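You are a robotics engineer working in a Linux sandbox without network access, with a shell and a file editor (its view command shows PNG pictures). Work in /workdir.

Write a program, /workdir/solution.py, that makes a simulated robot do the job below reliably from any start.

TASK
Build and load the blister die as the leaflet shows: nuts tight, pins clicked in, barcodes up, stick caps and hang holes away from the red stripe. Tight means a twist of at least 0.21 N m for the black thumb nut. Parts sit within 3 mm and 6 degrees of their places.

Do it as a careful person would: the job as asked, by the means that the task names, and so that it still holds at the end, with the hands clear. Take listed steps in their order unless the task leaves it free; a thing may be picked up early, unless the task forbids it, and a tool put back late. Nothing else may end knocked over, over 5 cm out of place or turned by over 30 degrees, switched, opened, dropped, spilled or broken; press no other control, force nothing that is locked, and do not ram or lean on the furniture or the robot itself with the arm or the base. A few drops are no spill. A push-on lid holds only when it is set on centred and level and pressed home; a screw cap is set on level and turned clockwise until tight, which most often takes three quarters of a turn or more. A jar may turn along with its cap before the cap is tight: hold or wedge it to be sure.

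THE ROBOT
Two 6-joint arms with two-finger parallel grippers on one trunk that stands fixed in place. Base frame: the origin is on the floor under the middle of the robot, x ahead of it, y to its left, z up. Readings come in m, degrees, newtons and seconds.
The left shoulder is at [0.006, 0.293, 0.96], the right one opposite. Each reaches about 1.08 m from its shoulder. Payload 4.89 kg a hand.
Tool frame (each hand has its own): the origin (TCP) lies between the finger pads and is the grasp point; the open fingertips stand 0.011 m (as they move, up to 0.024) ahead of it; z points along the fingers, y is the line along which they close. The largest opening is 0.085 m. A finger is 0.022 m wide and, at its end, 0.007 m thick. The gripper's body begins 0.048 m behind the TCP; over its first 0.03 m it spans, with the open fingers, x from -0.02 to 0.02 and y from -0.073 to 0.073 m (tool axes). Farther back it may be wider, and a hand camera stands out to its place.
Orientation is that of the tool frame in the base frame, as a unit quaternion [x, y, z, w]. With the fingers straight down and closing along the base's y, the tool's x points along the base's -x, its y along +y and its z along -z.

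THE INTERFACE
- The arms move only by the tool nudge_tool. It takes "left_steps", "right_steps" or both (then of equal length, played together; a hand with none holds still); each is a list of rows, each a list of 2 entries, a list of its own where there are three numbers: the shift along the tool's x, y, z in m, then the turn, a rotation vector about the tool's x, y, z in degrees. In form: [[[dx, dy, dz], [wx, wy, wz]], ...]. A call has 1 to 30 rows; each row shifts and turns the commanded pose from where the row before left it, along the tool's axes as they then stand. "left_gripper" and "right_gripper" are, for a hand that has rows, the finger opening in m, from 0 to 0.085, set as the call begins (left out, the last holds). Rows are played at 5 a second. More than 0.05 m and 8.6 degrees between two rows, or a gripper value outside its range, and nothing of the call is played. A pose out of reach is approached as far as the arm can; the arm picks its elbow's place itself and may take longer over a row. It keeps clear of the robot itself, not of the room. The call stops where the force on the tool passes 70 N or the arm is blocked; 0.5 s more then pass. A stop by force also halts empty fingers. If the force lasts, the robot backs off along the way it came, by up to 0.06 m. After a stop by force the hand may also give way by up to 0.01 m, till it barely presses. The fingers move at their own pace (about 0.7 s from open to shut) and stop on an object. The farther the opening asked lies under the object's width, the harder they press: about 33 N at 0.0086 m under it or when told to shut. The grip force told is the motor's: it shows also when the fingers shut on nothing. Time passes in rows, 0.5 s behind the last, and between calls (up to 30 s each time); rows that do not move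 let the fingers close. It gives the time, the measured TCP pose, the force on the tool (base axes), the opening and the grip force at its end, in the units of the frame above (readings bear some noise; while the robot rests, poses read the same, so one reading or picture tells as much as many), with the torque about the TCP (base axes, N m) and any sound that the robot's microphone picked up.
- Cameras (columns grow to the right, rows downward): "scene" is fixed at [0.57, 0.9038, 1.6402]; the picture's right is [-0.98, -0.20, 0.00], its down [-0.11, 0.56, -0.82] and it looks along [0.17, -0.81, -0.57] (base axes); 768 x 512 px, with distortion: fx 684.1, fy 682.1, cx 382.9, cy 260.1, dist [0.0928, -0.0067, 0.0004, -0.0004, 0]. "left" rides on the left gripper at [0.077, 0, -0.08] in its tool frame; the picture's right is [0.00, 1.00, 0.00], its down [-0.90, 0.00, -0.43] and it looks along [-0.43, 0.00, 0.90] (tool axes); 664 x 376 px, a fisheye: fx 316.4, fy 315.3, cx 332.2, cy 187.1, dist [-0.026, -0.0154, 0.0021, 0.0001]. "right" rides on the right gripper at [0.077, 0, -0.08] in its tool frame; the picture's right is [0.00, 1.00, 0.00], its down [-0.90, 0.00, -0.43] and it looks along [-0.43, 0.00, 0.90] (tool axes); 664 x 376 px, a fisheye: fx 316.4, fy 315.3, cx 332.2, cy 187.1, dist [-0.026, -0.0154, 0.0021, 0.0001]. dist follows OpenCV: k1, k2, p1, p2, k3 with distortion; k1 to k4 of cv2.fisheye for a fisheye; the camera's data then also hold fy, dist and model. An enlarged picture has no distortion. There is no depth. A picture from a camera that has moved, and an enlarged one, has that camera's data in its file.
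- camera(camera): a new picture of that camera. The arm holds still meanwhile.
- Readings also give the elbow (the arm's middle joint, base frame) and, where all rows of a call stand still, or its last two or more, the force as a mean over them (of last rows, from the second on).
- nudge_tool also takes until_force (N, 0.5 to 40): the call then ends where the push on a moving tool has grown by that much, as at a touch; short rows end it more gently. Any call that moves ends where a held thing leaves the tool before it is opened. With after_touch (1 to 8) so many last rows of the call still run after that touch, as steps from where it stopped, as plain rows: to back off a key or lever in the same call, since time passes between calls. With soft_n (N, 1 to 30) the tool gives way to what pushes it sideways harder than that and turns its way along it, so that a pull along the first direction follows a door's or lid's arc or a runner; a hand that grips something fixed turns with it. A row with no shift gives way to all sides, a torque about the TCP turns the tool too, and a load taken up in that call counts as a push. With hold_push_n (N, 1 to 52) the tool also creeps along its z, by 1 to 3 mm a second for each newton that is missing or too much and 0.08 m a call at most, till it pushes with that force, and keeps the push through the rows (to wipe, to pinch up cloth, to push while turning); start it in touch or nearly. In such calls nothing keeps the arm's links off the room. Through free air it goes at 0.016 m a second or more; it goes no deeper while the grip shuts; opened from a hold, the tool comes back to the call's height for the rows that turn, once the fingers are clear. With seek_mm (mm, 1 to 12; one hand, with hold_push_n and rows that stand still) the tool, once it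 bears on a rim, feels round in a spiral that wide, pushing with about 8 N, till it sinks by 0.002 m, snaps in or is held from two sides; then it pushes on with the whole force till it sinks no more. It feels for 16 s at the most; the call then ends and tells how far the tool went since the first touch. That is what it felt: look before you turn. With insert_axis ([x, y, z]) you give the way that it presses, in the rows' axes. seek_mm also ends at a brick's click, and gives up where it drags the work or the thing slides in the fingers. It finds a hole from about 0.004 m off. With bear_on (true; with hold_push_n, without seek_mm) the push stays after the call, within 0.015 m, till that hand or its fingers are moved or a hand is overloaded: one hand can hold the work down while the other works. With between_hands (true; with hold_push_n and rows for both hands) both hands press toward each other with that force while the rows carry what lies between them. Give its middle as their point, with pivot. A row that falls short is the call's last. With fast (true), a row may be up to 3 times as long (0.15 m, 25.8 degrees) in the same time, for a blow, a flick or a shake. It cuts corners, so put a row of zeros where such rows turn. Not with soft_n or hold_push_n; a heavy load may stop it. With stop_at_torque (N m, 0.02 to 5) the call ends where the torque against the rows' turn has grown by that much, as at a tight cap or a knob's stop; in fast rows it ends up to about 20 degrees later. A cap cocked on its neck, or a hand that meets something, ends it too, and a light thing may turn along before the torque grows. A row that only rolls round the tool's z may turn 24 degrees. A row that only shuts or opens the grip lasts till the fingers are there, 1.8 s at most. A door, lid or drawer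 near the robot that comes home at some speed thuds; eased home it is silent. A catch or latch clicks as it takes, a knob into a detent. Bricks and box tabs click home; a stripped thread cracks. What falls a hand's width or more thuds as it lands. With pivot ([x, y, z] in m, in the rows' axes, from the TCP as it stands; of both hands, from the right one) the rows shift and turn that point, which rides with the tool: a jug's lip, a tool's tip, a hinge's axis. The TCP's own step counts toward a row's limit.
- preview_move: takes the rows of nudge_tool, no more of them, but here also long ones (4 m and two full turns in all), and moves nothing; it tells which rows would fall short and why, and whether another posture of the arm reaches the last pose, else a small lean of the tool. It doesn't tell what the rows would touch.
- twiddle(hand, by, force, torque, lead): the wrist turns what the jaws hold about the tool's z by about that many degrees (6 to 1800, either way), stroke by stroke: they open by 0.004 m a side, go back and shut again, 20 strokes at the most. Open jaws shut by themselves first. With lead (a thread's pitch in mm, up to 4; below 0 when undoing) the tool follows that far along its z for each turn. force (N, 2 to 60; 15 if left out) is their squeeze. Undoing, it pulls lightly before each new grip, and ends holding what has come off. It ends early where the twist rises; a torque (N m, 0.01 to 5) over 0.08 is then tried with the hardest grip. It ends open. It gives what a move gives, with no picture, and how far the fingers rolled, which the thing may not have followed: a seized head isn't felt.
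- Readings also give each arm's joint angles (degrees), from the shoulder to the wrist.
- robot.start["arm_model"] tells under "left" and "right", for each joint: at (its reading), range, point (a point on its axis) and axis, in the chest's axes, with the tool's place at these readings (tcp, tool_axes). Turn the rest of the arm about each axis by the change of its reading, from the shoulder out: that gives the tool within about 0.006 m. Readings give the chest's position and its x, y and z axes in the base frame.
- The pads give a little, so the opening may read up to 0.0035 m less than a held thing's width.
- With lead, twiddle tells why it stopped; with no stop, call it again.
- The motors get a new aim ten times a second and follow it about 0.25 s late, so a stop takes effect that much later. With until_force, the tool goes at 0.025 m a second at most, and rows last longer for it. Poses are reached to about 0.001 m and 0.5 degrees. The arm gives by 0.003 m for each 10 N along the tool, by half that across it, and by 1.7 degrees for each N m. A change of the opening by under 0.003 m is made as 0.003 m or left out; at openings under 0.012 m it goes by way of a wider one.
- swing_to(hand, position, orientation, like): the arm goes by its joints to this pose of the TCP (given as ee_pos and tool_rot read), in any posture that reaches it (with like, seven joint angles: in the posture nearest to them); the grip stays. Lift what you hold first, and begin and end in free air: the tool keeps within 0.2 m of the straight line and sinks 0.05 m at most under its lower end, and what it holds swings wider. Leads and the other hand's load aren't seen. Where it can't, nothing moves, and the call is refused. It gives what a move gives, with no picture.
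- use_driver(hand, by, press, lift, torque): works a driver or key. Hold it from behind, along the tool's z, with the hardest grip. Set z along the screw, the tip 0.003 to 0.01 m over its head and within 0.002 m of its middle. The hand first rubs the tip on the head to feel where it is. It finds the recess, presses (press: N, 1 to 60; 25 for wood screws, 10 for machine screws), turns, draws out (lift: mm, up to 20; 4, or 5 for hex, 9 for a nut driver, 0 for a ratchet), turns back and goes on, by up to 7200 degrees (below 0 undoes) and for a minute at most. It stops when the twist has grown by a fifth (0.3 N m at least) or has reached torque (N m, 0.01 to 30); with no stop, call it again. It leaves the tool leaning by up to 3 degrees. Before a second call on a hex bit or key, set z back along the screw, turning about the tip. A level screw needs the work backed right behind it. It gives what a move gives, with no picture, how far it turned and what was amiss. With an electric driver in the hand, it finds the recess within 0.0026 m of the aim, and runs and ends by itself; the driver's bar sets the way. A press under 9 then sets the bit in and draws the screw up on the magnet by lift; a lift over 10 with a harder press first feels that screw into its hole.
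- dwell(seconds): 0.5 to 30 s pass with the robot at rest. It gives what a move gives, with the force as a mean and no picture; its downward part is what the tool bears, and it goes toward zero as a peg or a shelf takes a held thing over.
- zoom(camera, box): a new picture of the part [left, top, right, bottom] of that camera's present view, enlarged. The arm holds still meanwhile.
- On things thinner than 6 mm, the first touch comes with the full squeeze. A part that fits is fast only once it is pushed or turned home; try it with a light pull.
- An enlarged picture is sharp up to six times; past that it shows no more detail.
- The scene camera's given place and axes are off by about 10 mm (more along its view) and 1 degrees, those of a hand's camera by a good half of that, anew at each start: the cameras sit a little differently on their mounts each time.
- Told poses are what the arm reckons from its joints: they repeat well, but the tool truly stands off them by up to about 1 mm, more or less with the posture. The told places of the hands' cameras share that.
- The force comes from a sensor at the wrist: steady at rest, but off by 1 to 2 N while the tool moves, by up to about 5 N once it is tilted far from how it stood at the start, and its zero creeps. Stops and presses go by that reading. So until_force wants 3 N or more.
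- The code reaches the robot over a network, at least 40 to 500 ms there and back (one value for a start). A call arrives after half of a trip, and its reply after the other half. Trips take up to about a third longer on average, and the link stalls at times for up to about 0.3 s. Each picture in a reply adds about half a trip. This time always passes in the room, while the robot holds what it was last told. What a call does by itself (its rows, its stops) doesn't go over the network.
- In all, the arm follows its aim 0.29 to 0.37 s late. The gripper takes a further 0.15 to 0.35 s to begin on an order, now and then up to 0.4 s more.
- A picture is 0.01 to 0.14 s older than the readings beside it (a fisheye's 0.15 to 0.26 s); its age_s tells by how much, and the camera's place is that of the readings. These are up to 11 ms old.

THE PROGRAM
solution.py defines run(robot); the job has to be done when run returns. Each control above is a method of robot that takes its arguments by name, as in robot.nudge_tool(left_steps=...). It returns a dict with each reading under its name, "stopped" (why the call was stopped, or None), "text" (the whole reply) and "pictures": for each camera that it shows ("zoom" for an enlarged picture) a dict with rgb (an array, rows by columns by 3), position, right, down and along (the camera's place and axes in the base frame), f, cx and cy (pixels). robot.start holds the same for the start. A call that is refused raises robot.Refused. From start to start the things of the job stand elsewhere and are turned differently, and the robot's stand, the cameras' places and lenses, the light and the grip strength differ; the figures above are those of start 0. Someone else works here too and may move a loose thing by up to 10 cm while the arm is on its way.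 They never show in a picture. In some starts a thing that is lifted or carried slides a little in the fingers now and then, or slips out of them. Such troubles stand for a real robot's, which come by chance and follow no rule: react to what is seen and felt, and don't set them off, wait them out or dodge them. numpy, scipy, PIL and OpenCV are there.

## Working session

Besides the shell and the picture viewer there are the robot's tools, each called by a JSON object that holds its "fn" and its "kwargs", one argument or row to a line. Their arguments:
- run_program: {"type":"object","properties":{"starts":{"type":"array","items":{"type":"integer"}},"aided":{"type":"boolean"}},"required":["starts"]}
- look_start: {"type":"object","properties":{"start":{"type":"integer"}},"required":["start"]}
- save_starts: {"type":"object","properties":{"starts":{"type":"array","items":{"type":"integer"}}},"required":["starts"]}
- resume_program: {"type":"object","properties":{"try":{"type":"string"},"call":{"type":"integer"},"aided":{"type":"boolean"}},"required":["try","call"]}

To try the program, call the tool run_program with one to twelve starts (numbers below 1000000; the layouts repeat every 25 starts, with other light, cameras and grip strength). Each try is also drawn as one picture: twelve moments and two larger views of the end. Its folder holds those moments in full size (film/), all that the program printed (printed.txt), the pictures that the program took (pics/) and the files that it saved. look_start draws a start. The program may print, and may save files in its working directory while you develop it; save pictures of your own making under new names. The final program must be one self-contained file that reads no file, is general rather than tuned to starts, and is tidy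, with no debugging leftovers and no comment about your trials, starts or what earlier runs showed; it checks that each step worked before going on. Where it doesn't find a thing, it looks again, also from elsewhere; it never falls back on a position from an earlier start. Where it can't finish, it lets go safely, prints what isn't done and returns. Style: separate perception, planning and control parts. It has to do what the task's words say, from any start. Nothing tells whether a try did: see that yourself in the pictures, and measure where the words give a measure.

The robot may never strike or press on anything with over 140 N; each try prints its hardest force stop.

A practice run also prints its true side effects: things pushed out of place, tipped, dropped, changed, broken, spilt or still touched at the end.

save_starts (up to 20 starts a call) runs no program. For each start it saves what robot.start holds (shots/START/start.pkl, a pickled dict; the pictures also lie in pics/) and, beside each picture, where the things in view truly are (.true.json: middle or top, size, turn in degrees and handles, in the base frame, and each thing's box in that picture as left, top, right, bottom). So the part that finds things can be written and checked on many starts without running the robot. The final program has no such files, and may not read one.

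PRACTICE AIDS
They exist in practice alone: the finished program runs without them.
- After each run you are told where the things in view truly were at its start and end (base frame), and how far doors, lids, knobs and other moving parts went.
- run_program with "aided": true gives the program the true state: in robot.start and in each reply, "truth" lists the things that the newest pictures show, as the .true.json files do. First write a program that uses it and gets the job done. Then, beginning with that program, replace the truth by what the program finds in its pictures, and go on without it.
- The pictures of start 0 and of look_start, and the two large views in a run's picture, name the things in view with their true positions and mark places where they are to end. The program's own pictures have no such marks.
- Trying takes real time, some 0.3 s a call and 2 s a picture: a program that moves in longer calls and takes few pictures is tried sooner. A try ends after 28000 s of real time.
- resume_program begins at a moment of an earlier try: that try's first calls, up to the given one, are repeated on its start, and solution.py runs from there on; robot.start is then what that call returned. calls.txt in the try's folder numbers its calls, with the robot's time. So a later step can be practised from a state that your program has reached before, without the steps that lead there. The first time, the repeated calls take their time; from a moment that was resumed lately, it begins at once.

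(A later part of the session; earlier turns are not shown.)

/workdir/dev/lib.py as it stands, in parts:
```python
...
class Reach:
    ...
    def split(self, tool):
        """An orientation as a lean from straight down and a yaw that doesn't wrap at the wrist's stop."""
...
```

View /workdir/out/a.png

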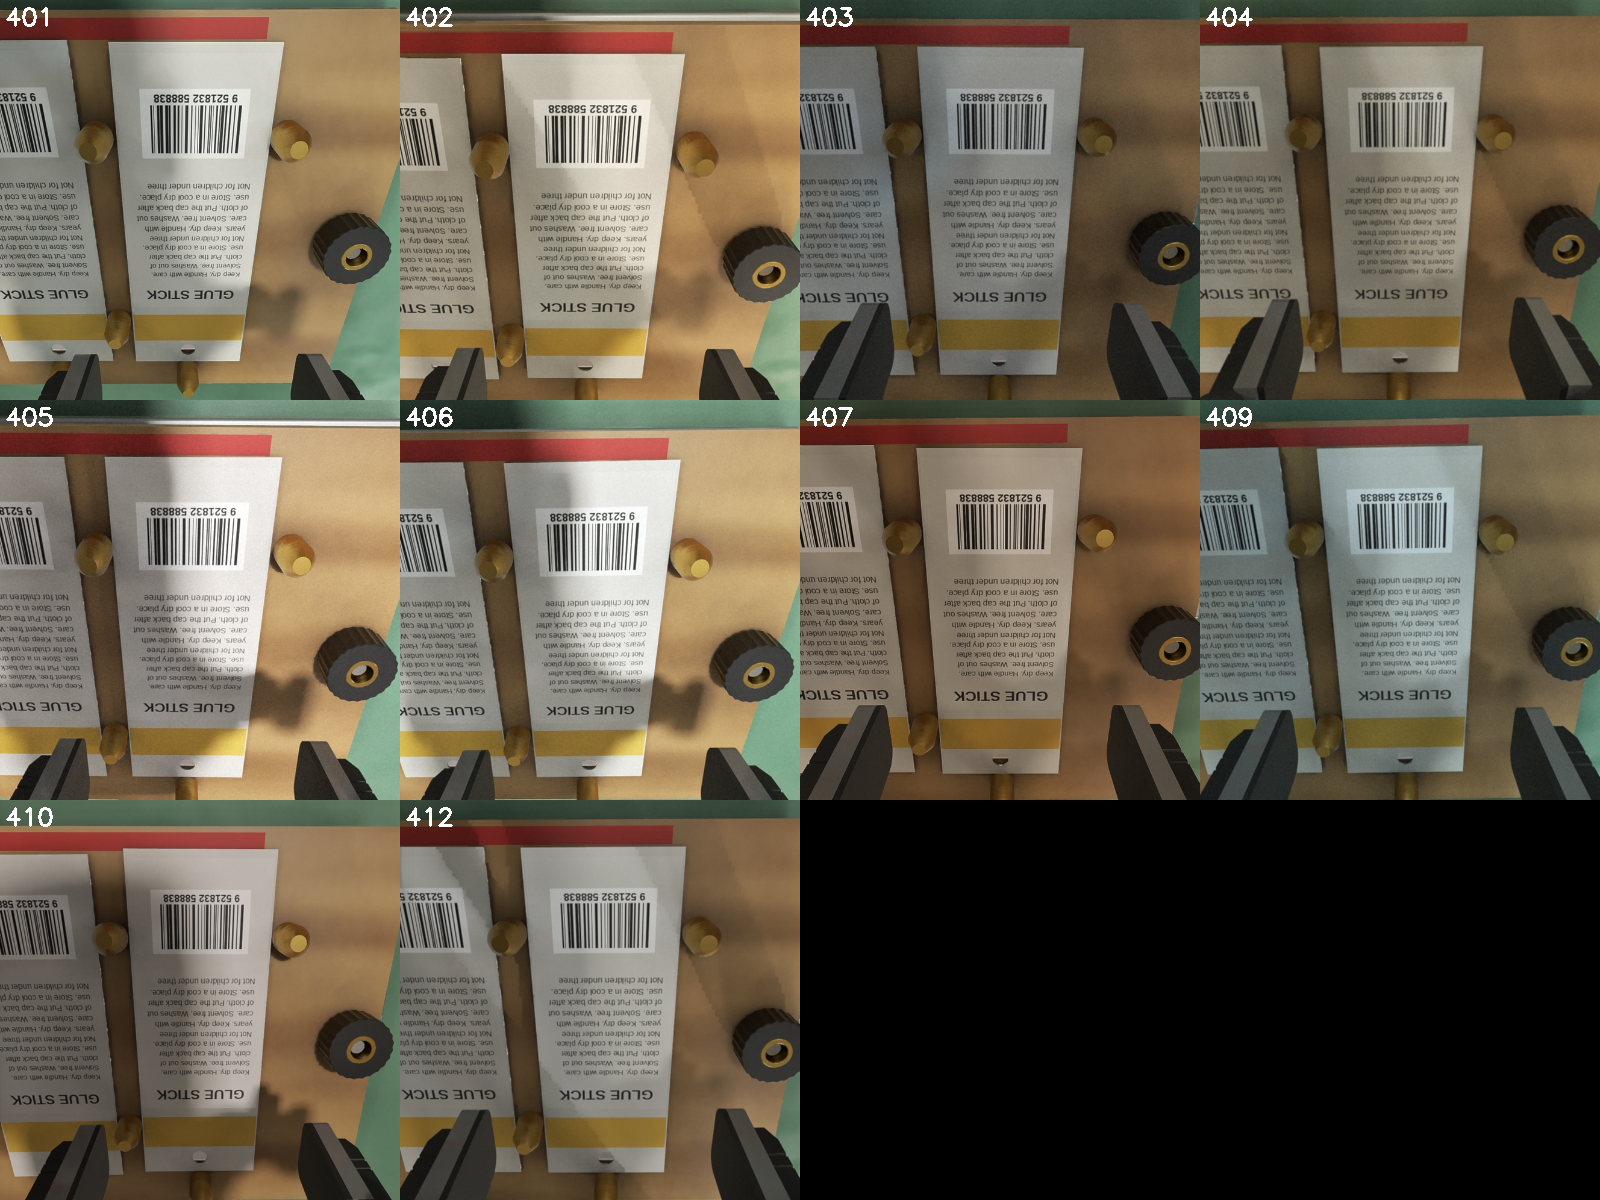

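```bash
cd /workdir; cat runs/037_start402/pics/991_zoom.json | head -c 700; echo; cat > dev/t32.py <<'EOF'
import glob, cv2, numpy as np, sys, json
d='/workdir/runs/'+sys.argv[1]
p=sorted(glob.glob(d+'/pics/*.png'), key=lambda s:int(s.split('/')[-1].split('_')[0]))
a,b=int(sys.argv[2]),int(sys.argv[3]); cols=int(sys.argv[4]); s=int(sys.argv[5])
ims=[]
for f in p[a:b]:
    im=cv2.resize(cv2.imread(f),(s,s),interpolation=cv2.INTER_AREA); cv2.putText(im,'%d:'%p.index(f)+f.split('/')[-1].split('_')[0],(3,18),0,0.6,(255,255,255),2); ims.append(im)
while len(ims)%cols: ims.append(np.zeros_like(ims[0]))
cv2.imwrite('/workdir/out/a.png',np.vstack([np.hstack(ims[i:i+cols]) for i in range(0,len(ims),cols)]))
EOF
python3 dev/t32.py 037_start402 68 104 9 170
```

```text
{"position": [0.8158, -0.4518, 0.8925], "right": [-0.1654, 0.9862, -0.0073], "down": [0.89, 0.1524, 0.4298], "along": [0.425, 0.0647, -0.9029], "f": 509.0, "cx": 278.0, "cy": 280.0, "age_s": 0.202}
```

View /workdir/out/a.png

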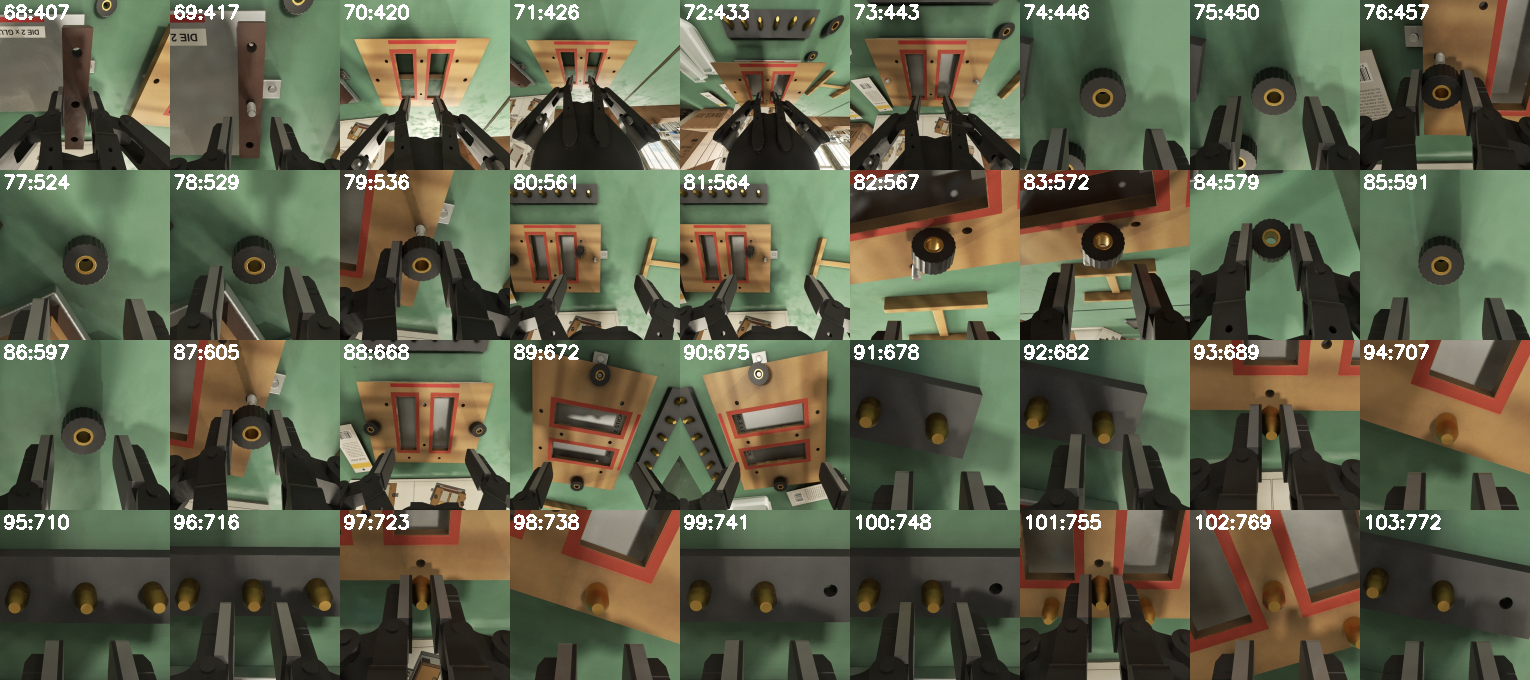

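```bash
cd /workdir; python3 dev/t32.py 037_start402 131 146 5 310; cp out/a.png out/b.png; python3 dev/t32.py 037_start406 139 154 5 310
```

```text
(no output)
```

View /workdir/out/b.png

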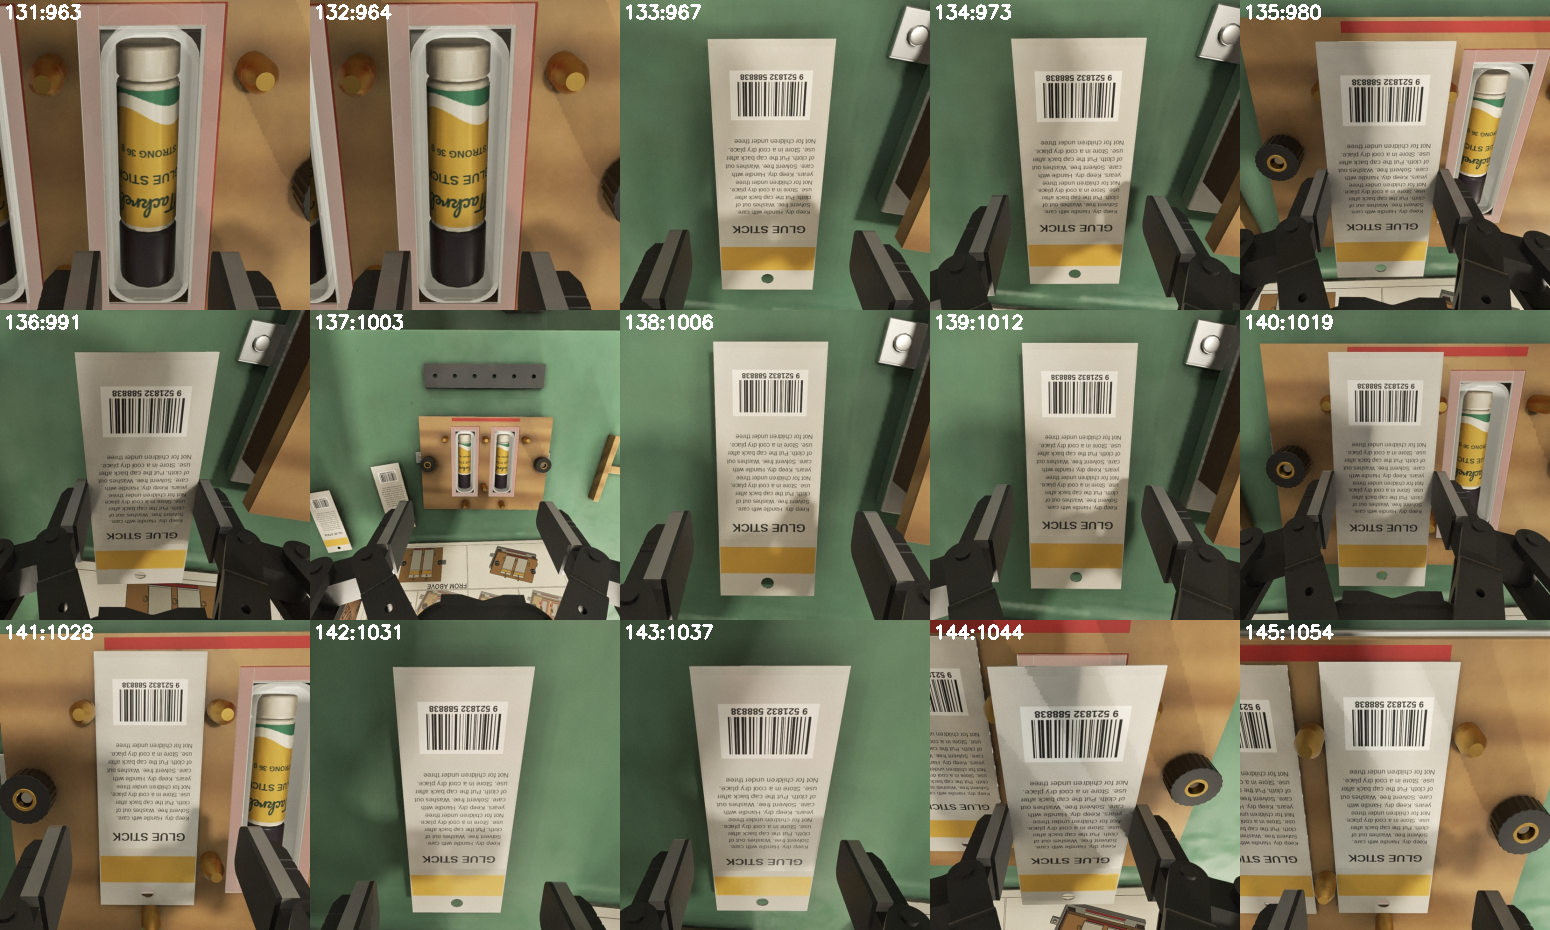

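View /workdir/out/a.png

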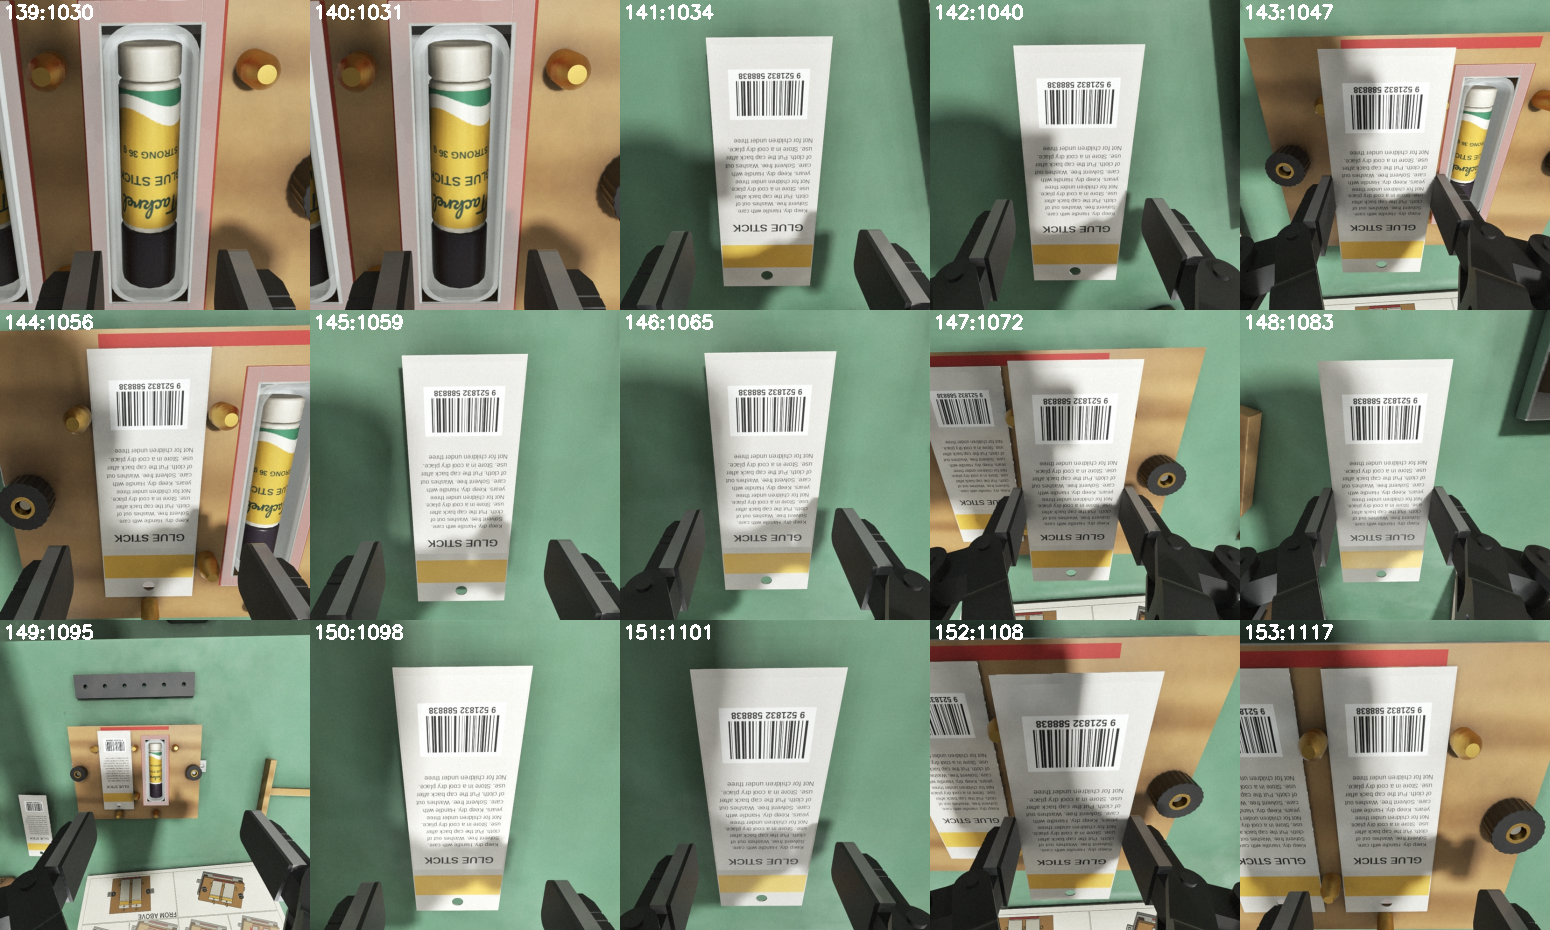

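{"fn": "run_program", "kwargs": {
  "starts": [415,417,419,420,423,433,436,438,446,449]
}}

```text
start 415: the program ran to its end; ended at 1426 s after 906 calls; force stops 0; side effects: none; picture: runs/038_start415/film.png
truly, at the start (base frame, m): nest board middle [0.879, 0.153, 0.765], turned -74.0 degrees; riser bar middle [0.606, 0.093, 0.752], turned -1.0 degrees; trial blister middle [0.66, -0.379, 0.755], turned 106.0 degrees; trial glue stick middle [0.847, -0.69, 0.752], turned -93.0 degrees; trial card middle [0.904, -0.444, 0.758], turned -83.0 degrees; riser bar middle [0.693, 0.085, 0.752], turned 5.0 degrees; trial blister middle [0.74, -0.472, 0.755], turned -92.0 degrees; trial glue stick middle [0.711, -0.565, 0.752], turned -72.0 degrees; trial card middle [0.885, -0.567, 0.758], turned -105.0 degrees; guide pin middle [0.735, -0.063, 0.746], turned 133.0 degrees; guide pin middle [0.947, -0.334, 0.746], turned -83.0 degrees; guide pin middle [0.635, -0.013, 0.746], turned 147.0 degrees; guide pin middle [0.71, -0.156, 0.746], turned 69.0 degrees; guide pin middle [0.714, -0.272, 0.746], turned 93.0 degrees; guide pin middle [0.64, -0.056, 0.746], turned -178.0 degrees; black thumb nut middle [0.702, -0.112, 0.748], turned 47.0 degrees
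truly, at the end (base frame, m): nest board middle [0.812, -0.2, 0.781], turned -90.0 degrees; riser bar middle [0.805, -0.304, 0.764], turned -90.0 degrees; trial blister middle [0.805, -0.164, 0.772], turned 90.0 degrees; trial glue stick middle [0.806, -0.235, 0.772], turned -90.0 degrees; trial card middle [0.805, -0.163, 0.788], turned -90.0 degrees; riser bar middle [0.805, -0.096, 0.764], turned -90.0 degrees; trial blister middle [0.805, -0.235, 0.772], turned -90.0 degrees; trial glue stick middle [0.806, -0.163, 0.772], turned -90.0 degrees; trial card middle [0.806, -0.235, 0.788], turned -90.0 degrees; guide pin middle [0.887, -0.164, 0.792], turned 113.0 degrees; guide pin middle [0.761, -0.128, 0.793], turned 173.0 degrees; guide pin middle [0.76, -0.271, 0.792], turned 173.0 degrees; guide pin middle [0.851, -0.2, 0.792], turned 84.0 degrees; guide pin middle [0.761, -0.2, 0.792], turned 121.0 degrees; guide pin middle [0.888, -0.236, 0.792], turned 174.0 degrees; black thumb nut middle [0.805, -0.096, 0.794], turned 60.0 degrees
Done: the die is built and loaded.

start 417: the program ran to its end; ended at 1652 s after 934 calls; force stops 0; side effects: none; picture: runs/038_start417/film.png
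truly, at the start (base frame, m): nest board middle [0.911, 0.154, 0.765], turned -93.0 degrees; riser bar middle [0.664, 0.121, 0.752], turned -1.0 degrees; trial blister middle [0.76, -0.374, 0.755], turned 80.0 degrees; trial glue stick middle [0.864, -0.644, 0.752], turned 166.0 degrees; trial card middle [0.925, -0.434, 0.758], turned -89.0 degrees; riser bar middle [0.75, 0.227, 0.752], turned 162.0 degrees; trial blister middle [0.772, -0.536, 0.755], turned 84.0 degrees; trial glue stick middle [0.657, -0.387, 0.752], turned -178.0 degrees; trial card middle [0.938, -0.528, 0.758], turned -87.0 degrees; guide pin middle [0.671, -0.018, 0.746], turned 119.0 degrees; guide pin middle [0.747, -0.166, 0.746], turned 76.0 degrees; guide pin middle [0.795, -0.043, 0.746], turned -104.0 degrees; guide pin middle [0.756, -0.015, 0.746], turned -55.0 degrees; guide pin middle [0.762, -0.219, 0.746], turned -170.0 degrees; guide pin middle [0.921, -0.367, 0.746], turned 156.0 degrees; black thumb nut middle [0.757, 0.033, 0.748], turned 3.0 degrees
truly, at the end (base frame, m): nest board middle [0.861, -0.199, 0.781], turned -90.0 degrees; riser bar middle [0.855, -0.303, 0.764], turned -90.0 degrees; trial blister middle [0.855, -0.234, 0.772], turned 90.0 degrees; trial glue stick middle [0.854, -0.163, 0.772], turned -90.0 degrees; trial card middle [0.855, -0.234, 0.788], turned -90.0 degrees; riser bar middle [0.856, -0.096, 0.764], turned 90.0 degrees; trial blister middle [0.855, -0.164, 0.772], turned 90.0 degrees; trial glue stick middle [0.855, -0.234, 0.772], turned -91.0 degrees; trial card middle [0.854, -0.163, 0.788], turned -89.0 degrees; guide pin middle [0.9, -0.199, 0.792], turned 166.0 degrees; guide pin middle [0.937, -0.235, 0.792], turned 170.0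 degrees; guide pin middle [0.937, -0.163, 0.793], turned 178.0 degrees; guide pin middle [0.81, -0.127, 0.792], turned 168.0 degrees; guide pin middle [0.81, -0.271, 0.792], turned 104.0 degrees; guide pin middle [0.81, -0.199, 0.792], turned 93.0 degrees; black thumb nut middle [0.855, -0.304, 0.794], turned -15.0 degrees
Trying again: the right arm was stopped in row 2 (right hand): the held thing left the tool; the commanded pose is now the measured one
Done: the die is built and loaded.

start 419: the program ran to its end; ended at 1585 s after 1017 calls; force stops 0; side effects: none; picture: runs/038_start419/film.png
truly, at the start (base frame, m): nest board middle [0.924, 0.145, 0.765], turned -79.0 degrees; riser bar middle [0.696, 0.1, 0.752], turned -1.0 degrees; trial blister middle [0.77, -0.399, 0.755], turned -81.0 degrees; trial glue stick middle [0.703, -0.581, 0.752], turned -117.0 degrees; trial card middle [0.96, -0.424, 0.758], turned -61.0 degrees; riser bar middle [0.748, 0.066, 0.752], turned -1.0 degrees; trial blister middle [0.727, -0.492, 0.755], turned -102.0 degrees; trial glue stick middle [0.947, -0.621, 0.752], turned -101.0 degrees; trial card middle [0.908, -0.537, 0.758], turned -85.0 degrees; guide pin middle [0.788, -0.064, 0.746], turned 58.0 degrees; guide pin middle [0.688, -0.017, 0.746], turned -147.0 degrees; guide pin middle [0.91, -0.328, 0.746], turned 176.0 degrees; guide pin middle [0.651, -0.352, 0.746], turned -151.0 degrees; guide pin middle [1.024, -0.33, 0.746], turned -142.0 degrees; guide pin middle [0.872, -0.018, 0.746], turned -77.0 degrees; black thumb nut middle [0.757, -0.152, 0.748], turned 126.0 degrees
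truly, at the end (base frame, m): nest board middle [0.861, -0.2, 0.781], turned -90.0 degrees; riser bar middle [0.855, -0.304, 0.764], turned -90.0 degrees; trial blister middle [0.855, -0.164, 0.772], turned -90.0 degrees; trial glue stick middle [0.855, -0.236, 0.772], turned -90.0 degrees; trial card middle [0.855, -0.164, 0.788], turned -91.0 degrees; riser bar middle [0.855, -0.096, 0.764], turned -90.0 degrees; trial blister middle [0.854, -0.235, 0.772], turned -90.0 degrees; trial glue stick middle [0.856, -0.164, 0.772], turned -90.0 degrees; trial card middle [0.855, -0.236, 0.788], turned -91.0 degrees; guide pin middle [0.936, -0.237, 0.793], turned 95.0 degrees; guide pin middle [0.809, -0.271, 0.792], turned 162.0 degrees; guide pin middle [0.81, -0.128, 0.792], turned -129.0 degrees; guide pin middle [0.937, -0.165, 0.792], turned -154.0 degrees; guide pin middle [0.809, -0.2, 0.792], turned 159.0 degrees; guide pin middle [0.9, -0.201, 0.793], turned 106.0 degrees; black thumb nut middle [0.855, -0.096, 0.794], turned 145.0 degrees
Trying again: a guide pin doesn't find its hole in the board
Done: the die is built and loaded.

start 420: the program ran to its end; ended at 1613 s after 1039 calls; force stops 0; side effects: none; picture: runs/038_start420/film.png
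truly, at the start (base frame, m): nest board middle [0.846, 0.103, 0.765], turned -75.0 degrees; riser bar middle [0.649, 0.038, 0.752], turned -178.0 degrees; trial blister middle [0.681, -0.419, 0.755], turned -80.0 degrees; trial glue stick middle [0.864, -0.711, 0.752], turned 172.0 degrees; trial card middle [0.888, -0.481, 0.758], turned -68.0 degrees; riser bar middle [0.694, 0.095, 0.752], turned 2.0 degrees; trial blister middle [0.704, -0.595, 0.755], turned 71.0 degrees; trial glue stick middle [0.75, -0.704, 0.752], turned -41.0 degrees; trial card middle [0.894, -0.583, 0.758], turned -90.0 degrees; guide pin middle [0.778, -0.075, 0.746], turned 119.0 degrees; guide pin middle [0.858, -0.109, 0.746], turned 57.0 degrees; guide pin middle [0.918, -0.21, 0.746], turned 92.0 degrees; guide pin middle [0.761, -0.418, 0.746], turned -145.0 degrees; guide pin middle [0.598, -0.186, 0.746], turned 5.0 degrees; guide pin middle [0.91, -0.12, 0.746], turned 61.0 degrees; black thumb nut middle [0.674, -0.087, 0.748], turned 127.0 degrees
truly, at the end (base frame, m): nest board middle [0.812, -0.249, 0.781], turned -90.0 degrees; riser bar middle [0.804, -0.145, 0.764], turned 90.0 degrees; trial blister middle [0.805, -0.213, 0.772], turned -90.0 degrees; trial glue stick middle [0.808, -0.284, 0.772], turned -89.0 degrees; trial card middle [0.806, -0.284, 0.788], turned -90.0 degrees; riser bar middle [0.805, -0.354, 0.764], turned -90.0 degrees; trial blister middle [0.807, -0.284, 0.772], turned 90.0 degrees; trial glue stick middle [0.805, -0.213, 0.772], turned -89.0 degrees; trial card middle [0.805, -0.212, 0.788], turned -90.0 degrees; guide pin middle [0.761, -0.249, 0.793], turned -119.0 degrees; guide pin middle [0.85, -0.249, 0.792], turned 130.0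 degrees; guide pin middle [0.76, -0.178, 0.792], turned 98.0 degrees; guide pin middle [0.76, -0.321, 0.793], turned -56.0 degrees; guide pin middle [0.887, -0.213, 0.792], turned 162.0 degrees; guide pin middle [0.888, -0.285, 0.792], turned 152.0 degrees; black thumb nut middle [0.805, -0.354, 0.794], turned 119.0 degrees
Trying again: a card doesn't go into its nest
Done: the die is built and loaded.

start 423: the program ran to its end; ended at 1560 s after 890 calls; force stops 0; side effects: none; picture: runs/038_start423/film.png
truly, at the start (base frame, m): nest board middle [0.923, 0.148, 0.765], turned -94.0 degrees; riser bar middle [0.697, 0.095, 0.752], turned -6.0 degrees; trial blister middle [0.987, -0.689, 0.755], turned 109.0 degrees; trial glue stick middle [0.733, -0.587, 0.752], turned -97.0 degrees; trial card middle [0.954, -0.403, 0.758], turned -116.0 degrees; riser bar middle [0.762, 0.177, 0.752], turned 1.0 degrees; trial blister middle [0.762, -0.502, 0.755], turned -97.0 degrees; trial glue stick middle [0.781, -0.705, 0.752], turned 8.0 degrees; trial card middle [0.929, -0.527, 0.758], turned -87.0 degrees; guide pin middle [0.759, 0.043, 0.746], turned -96.0 degrees; guide pin middle [0.775, -0.337, 0.746], turned 72.0 degrees; guide pin middle [0.788, -0.006, 0.746], turned 127.0 degrees; guide pin middle [0.778, -0.406, 0.746], turned 113.0 degrees; guide pin middle [0.848, -0.395, 0.746], turned -79.0 degrees; guide pin middle [0.672, -0.435, 0.746], turned -162.0 degrees; black thumb nut middle [0.909, -0.061, 0.748], turned 66.0 degrees
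truly, at the end (base frame, m): nest board middle [0.861, -0.2, 0.781], turned -90.0 degrees; riser bar middle [0.854, -0.304, 0.764], turned -90.0 degrees; trial blister middle [0.856, -0.164, 0.772], turned 90.0 degrees; trial glue stick middle [0.855, -0.236, 0.772], turned -90.0 degrees; trial card middle [0.854, -0.164, 0.788], turned -90.0 degrees; riser bar middle [0.854, -0.096, 0.764], turned -90.0 degrees; trial blister middle [0.855, -0.235, 0.772], turned -90.0 degrees; trial glue stick middle [0.855, -0.165, 0.772], turned -90.0 degrees; trial card middle [0.855, -0.236, 0.788], turned -90.0 degrees; guide pin middle [0.81, -0.129, 0.792], turned 176.0 degrees; guide pin middle [0.81, -0.2, 0.792], turned 102.0 degrees; guide pin middle [0.81, -0.272, 0.792], turned 58.0 degrees; guide pin middle [0.9, -0.2, 0.792], turned 164.0 degrees; guide pin middle [0.937, -0.236, 0.792], turned 64.0 degrees; guide pin middle [0.937, -0.165, 0.792], turned -44.0 degrees; black thumb nut middle [0.855, -0.304, 0.794], turned 129.0 degrees
Done: the die is built and loaded.

start 433: the program ran to its end; ended at 715 s after 551 calls; force stops 0; side effects: none; picture: runs/038_start433/film.png
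truly, at the start (base frame, m): nest board middle [0.874, 0.121, 0.765], turned -78.0 degrees; riser bar middle [0.628, 0.157, 0.752], turned 1.0 degrees; trial blister middle [0.686, -0.392, 0.755], turned -95.0 degrees; trial glue stick middle [0.824, -0.635, 0.752], turned 159.0 degrees; trial card middle [0.867, -0.437, 0.758], turned -105.0 degrees; riser bar middle [0.677, 0.189, 0.752], turned 179.0 degrees; trial blister middle [0.638, -0.519, 0.755], turned -26.0 degrees; trial glue stick middle [0.653, -0.646, 0.752], turned 111.0 degrees; trial card middle [0.953, -0.542, 0.758], turned -96.0 degrees; guide pin middle [0.579, 0.15, 0.746], turned -66.0 degrees; guide pin middle [0.947, -0.34, 0.746], turned 31.0 degrees; guide pin middle [0.983, -0.132, 0.746], turned -87.0 degrees; guide pin middle [0.714, -0.225, 0.746], turned 97.0 degrees; guide pin middle [0.78, -0.535, 0.746], turned -10.0 degrees; guide pin middle [0.922, -0.215, 0.746], turned -145.0 degrees; black thumb nut middle [0.724, -0.047, 0.748], turned -11.0 degrees
truly, at the end (base frame, m): nest board middle [0.874, 0.121, 0.765], turned -78.0 degrees; riser bar middle [0.628, 0.157, 0.752], turned 1.0 degrees; trial blister middle [0.686, -0.392, 0.755], turned -95.0 degrees; trial glue stick middle [0.825, -0.636, 0.752], turned 158.0 degrees; trial card middle [0.867, -0.437, 0.758], turned -105.0 degrees; riser bar middle [0.677, 0.188, 0.752], turned 179.0 degrees; trial blister middle [0.638, -0.519, 0.755], turned -26.0 degrees; trial glue stick middle [0.653, -0.646, 0.752], turned 111.0 degrees; trial card middle [0.953, -0.542, 0.758], turned -96.0 degrees; guide pin middle [0.651, -0.289, 0.758], turned 133.0 degrees; guide pin middle [0.652, -0.146, 0.758], turned 61.0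 degrees; guide pin middle [0.651, -0.217, 0.758], turned -149.0 degrees; guide pin middle [0.651, -0.253, 0.758], turned 89.0 degrees; guide pin middle [0.652, -0.109, 0.758], turned -103.0 degrees; guide pin middle [0.652, -0.181, 0.758], turned 118.0 degrees; black thumb nut middle [0.724, -0.047, 0.748], turned -11.0 degrees
Trying again: a riser bar doesn't go over the studs
Trying again: something lies where a riser bar is to be laid down
Trying again: something lies where a riser bar is to be laid down
Trying again: something lies where a riser bar is to be laid down
Trying again: something lies where a riser bar is to be laid down
Trying again: something lies where a riser bar is to be laid down
Trying again: something lies where a riser bar is to be laid down
Trying again: something lies where a riser bar is to be laid down
Not done: riser bar 1 of 2, riser bar 2 of 2, nest board 1 of 1, thumb nut 1 of 2, thumb nut 2 of 2, guide pin 1 of 6, guide pin 2 of 6, guide pin 3 of 6, guide pin 4 of 6, guide pin 5 of 6, guide pin 6 of 6, blister 1 of 2, blister 2 of 2, glue stick 1 of 2, glue stick 2 of 2, card 1 of 2, card 2 of 2

start 436: the program ran to its end; ended at 1374 s after 908 calls; force stops 0; side effects: none; picture: runs/038_start436/film.png
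truly, at the start (base frame, m): nest board middle [0.894, 0.079, 0.765], turned -87.0 degrees; riser bar middle [0.633, -0.039, 0.752], turned 27.0 degrees; trial blister middle [0.734, -0.418, 0.755], turned -85.0 degrees; trial glue stick middle [0.715, -0.627, 0.752], turned 108.0 degrees; trial card middle [0.913, -0.388, 0.758], turned -58.0 degrees; riser bar middle [0.703, 0.152, 0.752], turned 12.0 degrees; trial blister middle [0.667, -0.515, 0.755], turned -76.0 degrees; trial glue stick middle [0.72, -0.78, 0.752], turned -8.0 degrees; trial card middle [0.868, -0.534, 0.758], turned -68.0 degrees; guide pin middle [0.583, 0.133, 0.746], turned 10.0 degrees; guide pin middle [0.989, -0.206, 0.746], turned -165.0 degrees; guide pin middle [0.712, -0.312, 0.746], turned 156.0 degrees; guide pin middle [0.927, -0.228, 0.746], turned 4.0 degrees; guide pin middle [0.736, -0.1, 0.746], turned -92.0 degrees; guide pin middle [0.593, -0.182, 0.746], turned 155.0 degrees; black thumb nut middle [0.966, -0.081, 0.748], turned 73.0 degrees
truly, at the end (base frame, m): nest board middle [0.812, -0.251, 0.781], turned -90.0 degrees; riser bar middle [0.806, -0.146, 0.764], turned 90.0 degrees; trial blister middle [0.805, -0.286, 0.772], turned -90.0 degrees; trial glue stick middle [0.806, -0.214, 0.772], turned -90.0 degrees; trial card middle [0.805, -0.215, 0.788], turned -89.0 degrees; riser bar middle [0.805, -0.354, 0.764], turned -90.0 degrees; trial blister middle [0.805, -0.215, 0.772], turned -91.0 degrees; trial glue stick middle [0.805, -0.286, 0.772], turned -90.0 degrees; trial card middle [0.806, -0.286, 0.788], turned -90.0 degrees; guide pin middle [0.761, -0.322, 0.792], turned 70.0 degrees; guide pin middle [0.887, -0.215, 0.792], turned 165.0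 degrees; guide pin middle [0.851, -0.251, 0.792], turned 151.0 degrees; guide pin middle [0.887, -0.287, 0.792], turned 151.0 degrees; guide pin middle [0.761, -0.179, 0.792], turned -176.0 degrees; guide pin middle [0.76, -0.251, 0.792], turned -165.0 degrees; black thumb nut middle [0.805, -0.146, 0.794], turned 12.0 degrees
Trying again: the right arm was stopped in row 2 (right hand): the held thing left the tool; the commanded pose is now the measured one
Done: the die is built and loaded.

start 438: the program ran to its end; ended at 1342 s after 913 calls; force stops 0; side effects: none; picture: runs/038_start438/film.png
truly, at the start (base frame, m): nest board middle [0.862, 0.141, 0.765], turned -100.0 degrees; riser bar middle [0.649, 0.167, 0.752], turned 5.0 degrees; trial blister middle [0.664, -0.415, 0.755], turned -76.0 degrees; trial glue stick middle [0.677, -0.74, 0.752], turned 38.0 degrees; trial card middle [0.853, -0.403, 0.758], turned -80.0 degrees; riser bar middle [0.701, 0.025, 0.752], turned -5.0 degrees; trial blister middle [0.629, -0.551, 0.755], turned 164.0 degrees; trial glue stick middle [0.797, -0.641, 0.752], turned -19.0 degrees; trial card middle [0.821, -0.517, 0.758], turned -77.0 degrees; guide pin middle [0.913, -0.142, 0.746], turned 60.0 degrees; guide pin middle [0.601, -0.003, 0.746], turned 72.0 degrees; guide pin middle [0.933, -0.035, 0.746], turned -101.0 degrees; guide pin middle [0.917, -0.271, 0.746], turned -85.0 degrees; guide pin middle [0.711, -0.519, 0.746], turned -83.0 degrees; guide pin middle [0.851, -0.055, 0.746], turned 80.0 degrees; black thumb nut middle [0.705, 0.154, 0.748], turned 136.0 degrees
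truly, at the end (base frame, m): nest board middle [0.812, -0.201, 0.781], turned -90.0 degrees; riser bar middle [0.806, -0.305, 0.764], turned -90.0 degrees; trial blister middle [0.806, -0.237, 0.772], turned -90.0 degrees; trial glue stick middle [0.805, -0.166, 0.772], turned -91.0 degrees; trial card middle [0.806, -0.238, 0.788], turned -90.0 degrees; riser bar middle [0.806, -0.096, 0.764], turned -89.0 degrees; trial blister middle [0.806, -0.165, 0.772], turned -90.0 degrees; trial glue stick middle [0.806, -0.239, 0.772], turned -90.0 degrees; trial card middle [0.805, -0.165, 0.788], turned -90.0 degrees; guide pin middle [0.887, -0.165, 0.792], turned 137.0 degrees; guide pin middle [0.761, -0.129, 0.792], turned 175.0 degrees; guide pin middle [0.888, -0.237, 0.792], turned -49.0 degrees; guide pin middle [0.761, -0.201, 0.792], turned 76.0 degrees; guide pin middle [0.761, -0.273, 0.792], turned 125.0 degrees; guide pin middle [0.851, -0.201, 0.792], turned 124.0 degrees; black thumb nut middle [0.805, -0.304, 0.794], turned 106.0 degrees
Done: the die is built and loaded.

start 446: the program ran to its end; ended at 1772 s after 1301 calls; force stops 0; side effects: none; picture: runs/038_start446/film.png
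truly, at the start (base frame, m): nest board middle [0.89, 0.151, 0.765], turned -79.0 degrees; riser bar middle [0.672, 0.066, 0.752], turned 33.0 degrees; trial blister middle [0.728, -0.432, 0.755], turned -159.0 degrees; trial glue stick middle [0.718, -0.544, 0.752], turned -98.0 degrees; trial card middle [0.868, -0.405, 0.758], turned -92.0 degrees; riser bar middle [0.75, 0.13, 0.752], turned 0.0 degrees; trial blister middle [0.886, -0.658, 0.755], turned -88.0 degrees; trial glue stick middle [0.745, -0.607, 0.752], turned 83.0 degrees; trial card middle [0.98, -0.525, 0.758], turned -86.0 degrees; guide pin middle [0.924, -0.064, 0.746], turned -19.0 degrees; guide pin middle [0.974, -0.066, 0.746], turned -50.0 degrees; guide pin middle [1.0, -0.335, 0.746], turned -89.0 degrees; guide pin middle [0.83, -0.485, 0.746], turned -19.0 degrees; guide pin middle [0.656, -0.183, 0.746], turned -95.0 degrees; guide pin middle [0.762, -0.25, 0.746], turned -73.0 degrees; black thumb nut middle [0.8, -0.034, 0.748], turned 162.0 degrees
truly, at the end (base frame, m): nest board middle [0.862, -0.199, 0.781], turned -90.0 degrees; riser bar middle [0.855, -0.096, 0.764], turned 90.0 degrees; trial blister middle [0.856, -0.163, 0.772], turned -90.0 degrees; trial glue stick middle [0.855, -0.234, 0.772], turned -91.0 degrees; trial card middle [0.855, -0.235, 0.788], turned -90.0 degrees; riser bar middle [0.854, -0.304, 0.764], turned -90.0 degrees; trial blister middle [0.856, -0.234, 0.772], turned -90.0 degrees; trial glue stick middle [0.856, -0.164, 0.772], turned -89.0 degrees; trial card middle [0.855, -0.163, 0.788], turned -90.0 degrees; guide pin middle [0.811, -0.271, 0.792], turned 73.0 degrees; guide pin middle [0.937, -0.235, 0.793], turned 108.0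 degrees; guide pin middle [0.811, -0.199, 0.792], turned 42.0 degrees; guide pin middle [0.901, -0.199, 0.792], turned -171.0 degrees; guide pin middle [0.937, -0.164, 0.792], turned 147.0 degrees; guide pin middle [0.811, -0.128, 0.792], turned 57.0 degrees; black thumb nut middle [0.855, -0.096, 0.794], turned 120.0 degrees
Trying again: a guide pin doesn't find its hole in the board
Done: the die is built and loaded.

start 449: the program ran to its end; ended at 1296 s after 949 calls; force stops 0; side effects: none; picture: runs/038_start449/film.png
truly, at the start (base frame, m): nest board middle [0.862, 0.068, 0.765], turned -103.0 degrees; riser bar middle [0.652, 0.102, 0.752], turned -4.0 degrees; trial blister middle [0.707, -0.467, 0.755], turned -92.0 degrees; trial glue stick middle [0.735, -0.555, 0.752], turned -133.0 degrees; trial card middle [0.883, -0.488, 0.758], turned -81.0 degrees; riser bar middle [0.714, -0.026, 0.752], turned -6.0 degrees; trial blister middle [0.935, -0.36, 0.755], turned -21.0 degrees; trial glue stick middle [0.648, -0.706, 0.752], turned 135.0 degrees; trial card middle [0.877, -0.619, 0.758], turned -92.0 degrees; guide pin middle [0.657, -0.085, 0.746], turned -113.0 degrees; guide pin middle [0.985, -0.263, 0.746], turned 176.0 degrees; guide pin middle [0.692, -0.329, 0.746], turned -57.0 degrees; guide pin middle [0.717, 0.116, 0.746], turned -122.0 degrees; guide pin middle [0.655, -0.547, 0.746], turned 117.0 degrees; guide pin middle [0.588, -0.462, 0.746], turned 116.0 degrees; black thumb nut middle [0.611, -0.095, 0.748], turned 8.0 degrees
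truly, at the end (base frame, m): nest board middle [0.812, -0.251, 0.781], turned -90.0 degrees; riser bar middle [0.805, -0.354, 0.764], turned -90.0 degrees; trial blister middle [0.806, -0.215, 0.772], turned -90.0 degrees; trial glue stick middle [0.805, -0.287, 0.772], turned -90.0 degrees; trial card middle [0.805, -0.216, 0.788], turned -90.0 degrees; riser bar middle [0.806, -0.146, 0.764], turned -90.0 degrees; trial blister middle [0.805, -0.287, 0.772], turned -90.0 degrees; trial card middle [0.805, -0.287, 0.788], turned -90.0 degrees; guide pin middle [0.76, -0.179, 0.792], turned 9.0 degrees; guide pin middle [0.887, -0.215, 0.792], turned 155.0 degrees; guide pin middle [0.851, -0.251, 0.792], turned -126.0 degrees; guide pin middle [0.76, -0.251, 0.793], turned 57.0 degrees; guide pin middle [0.76, -0.322, 0.792], turned 96.0 degrees; guide pin middle [0.887, -0.287, 0.792], turned 57.0 degrees; black thumb nut middle [0.805, -0.146, 0.794], turned -1.0 degrees; black thumb nut middle [0.805, -0.354, 0.794], turned 44.0 degrees
Trying again: the right arm was stopped in row 2 (right hand): the held thing left the tool; the commanded pose is now the measured one
Trying again: the fingers didn't shut on a blister as they should
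Trying again: a blister has slipped out of the fingers
Done: the die is built and loaded.
```

```bash
cd /workdir; ls runs/038_start433/pics/*.png | wc -l; n=$(ls runs/038_start433/pics/*.png | wc -l); python3 dev/t32.py 038_start433 $((n-20)) $n 5 310; cp out/a.png out/b.png; n=$(ls runs/038_start449/pics/*.png | wc -l); python3 dev/t32.py 038_start449 $((n-18)) $n 6 250
```

```text
97
```

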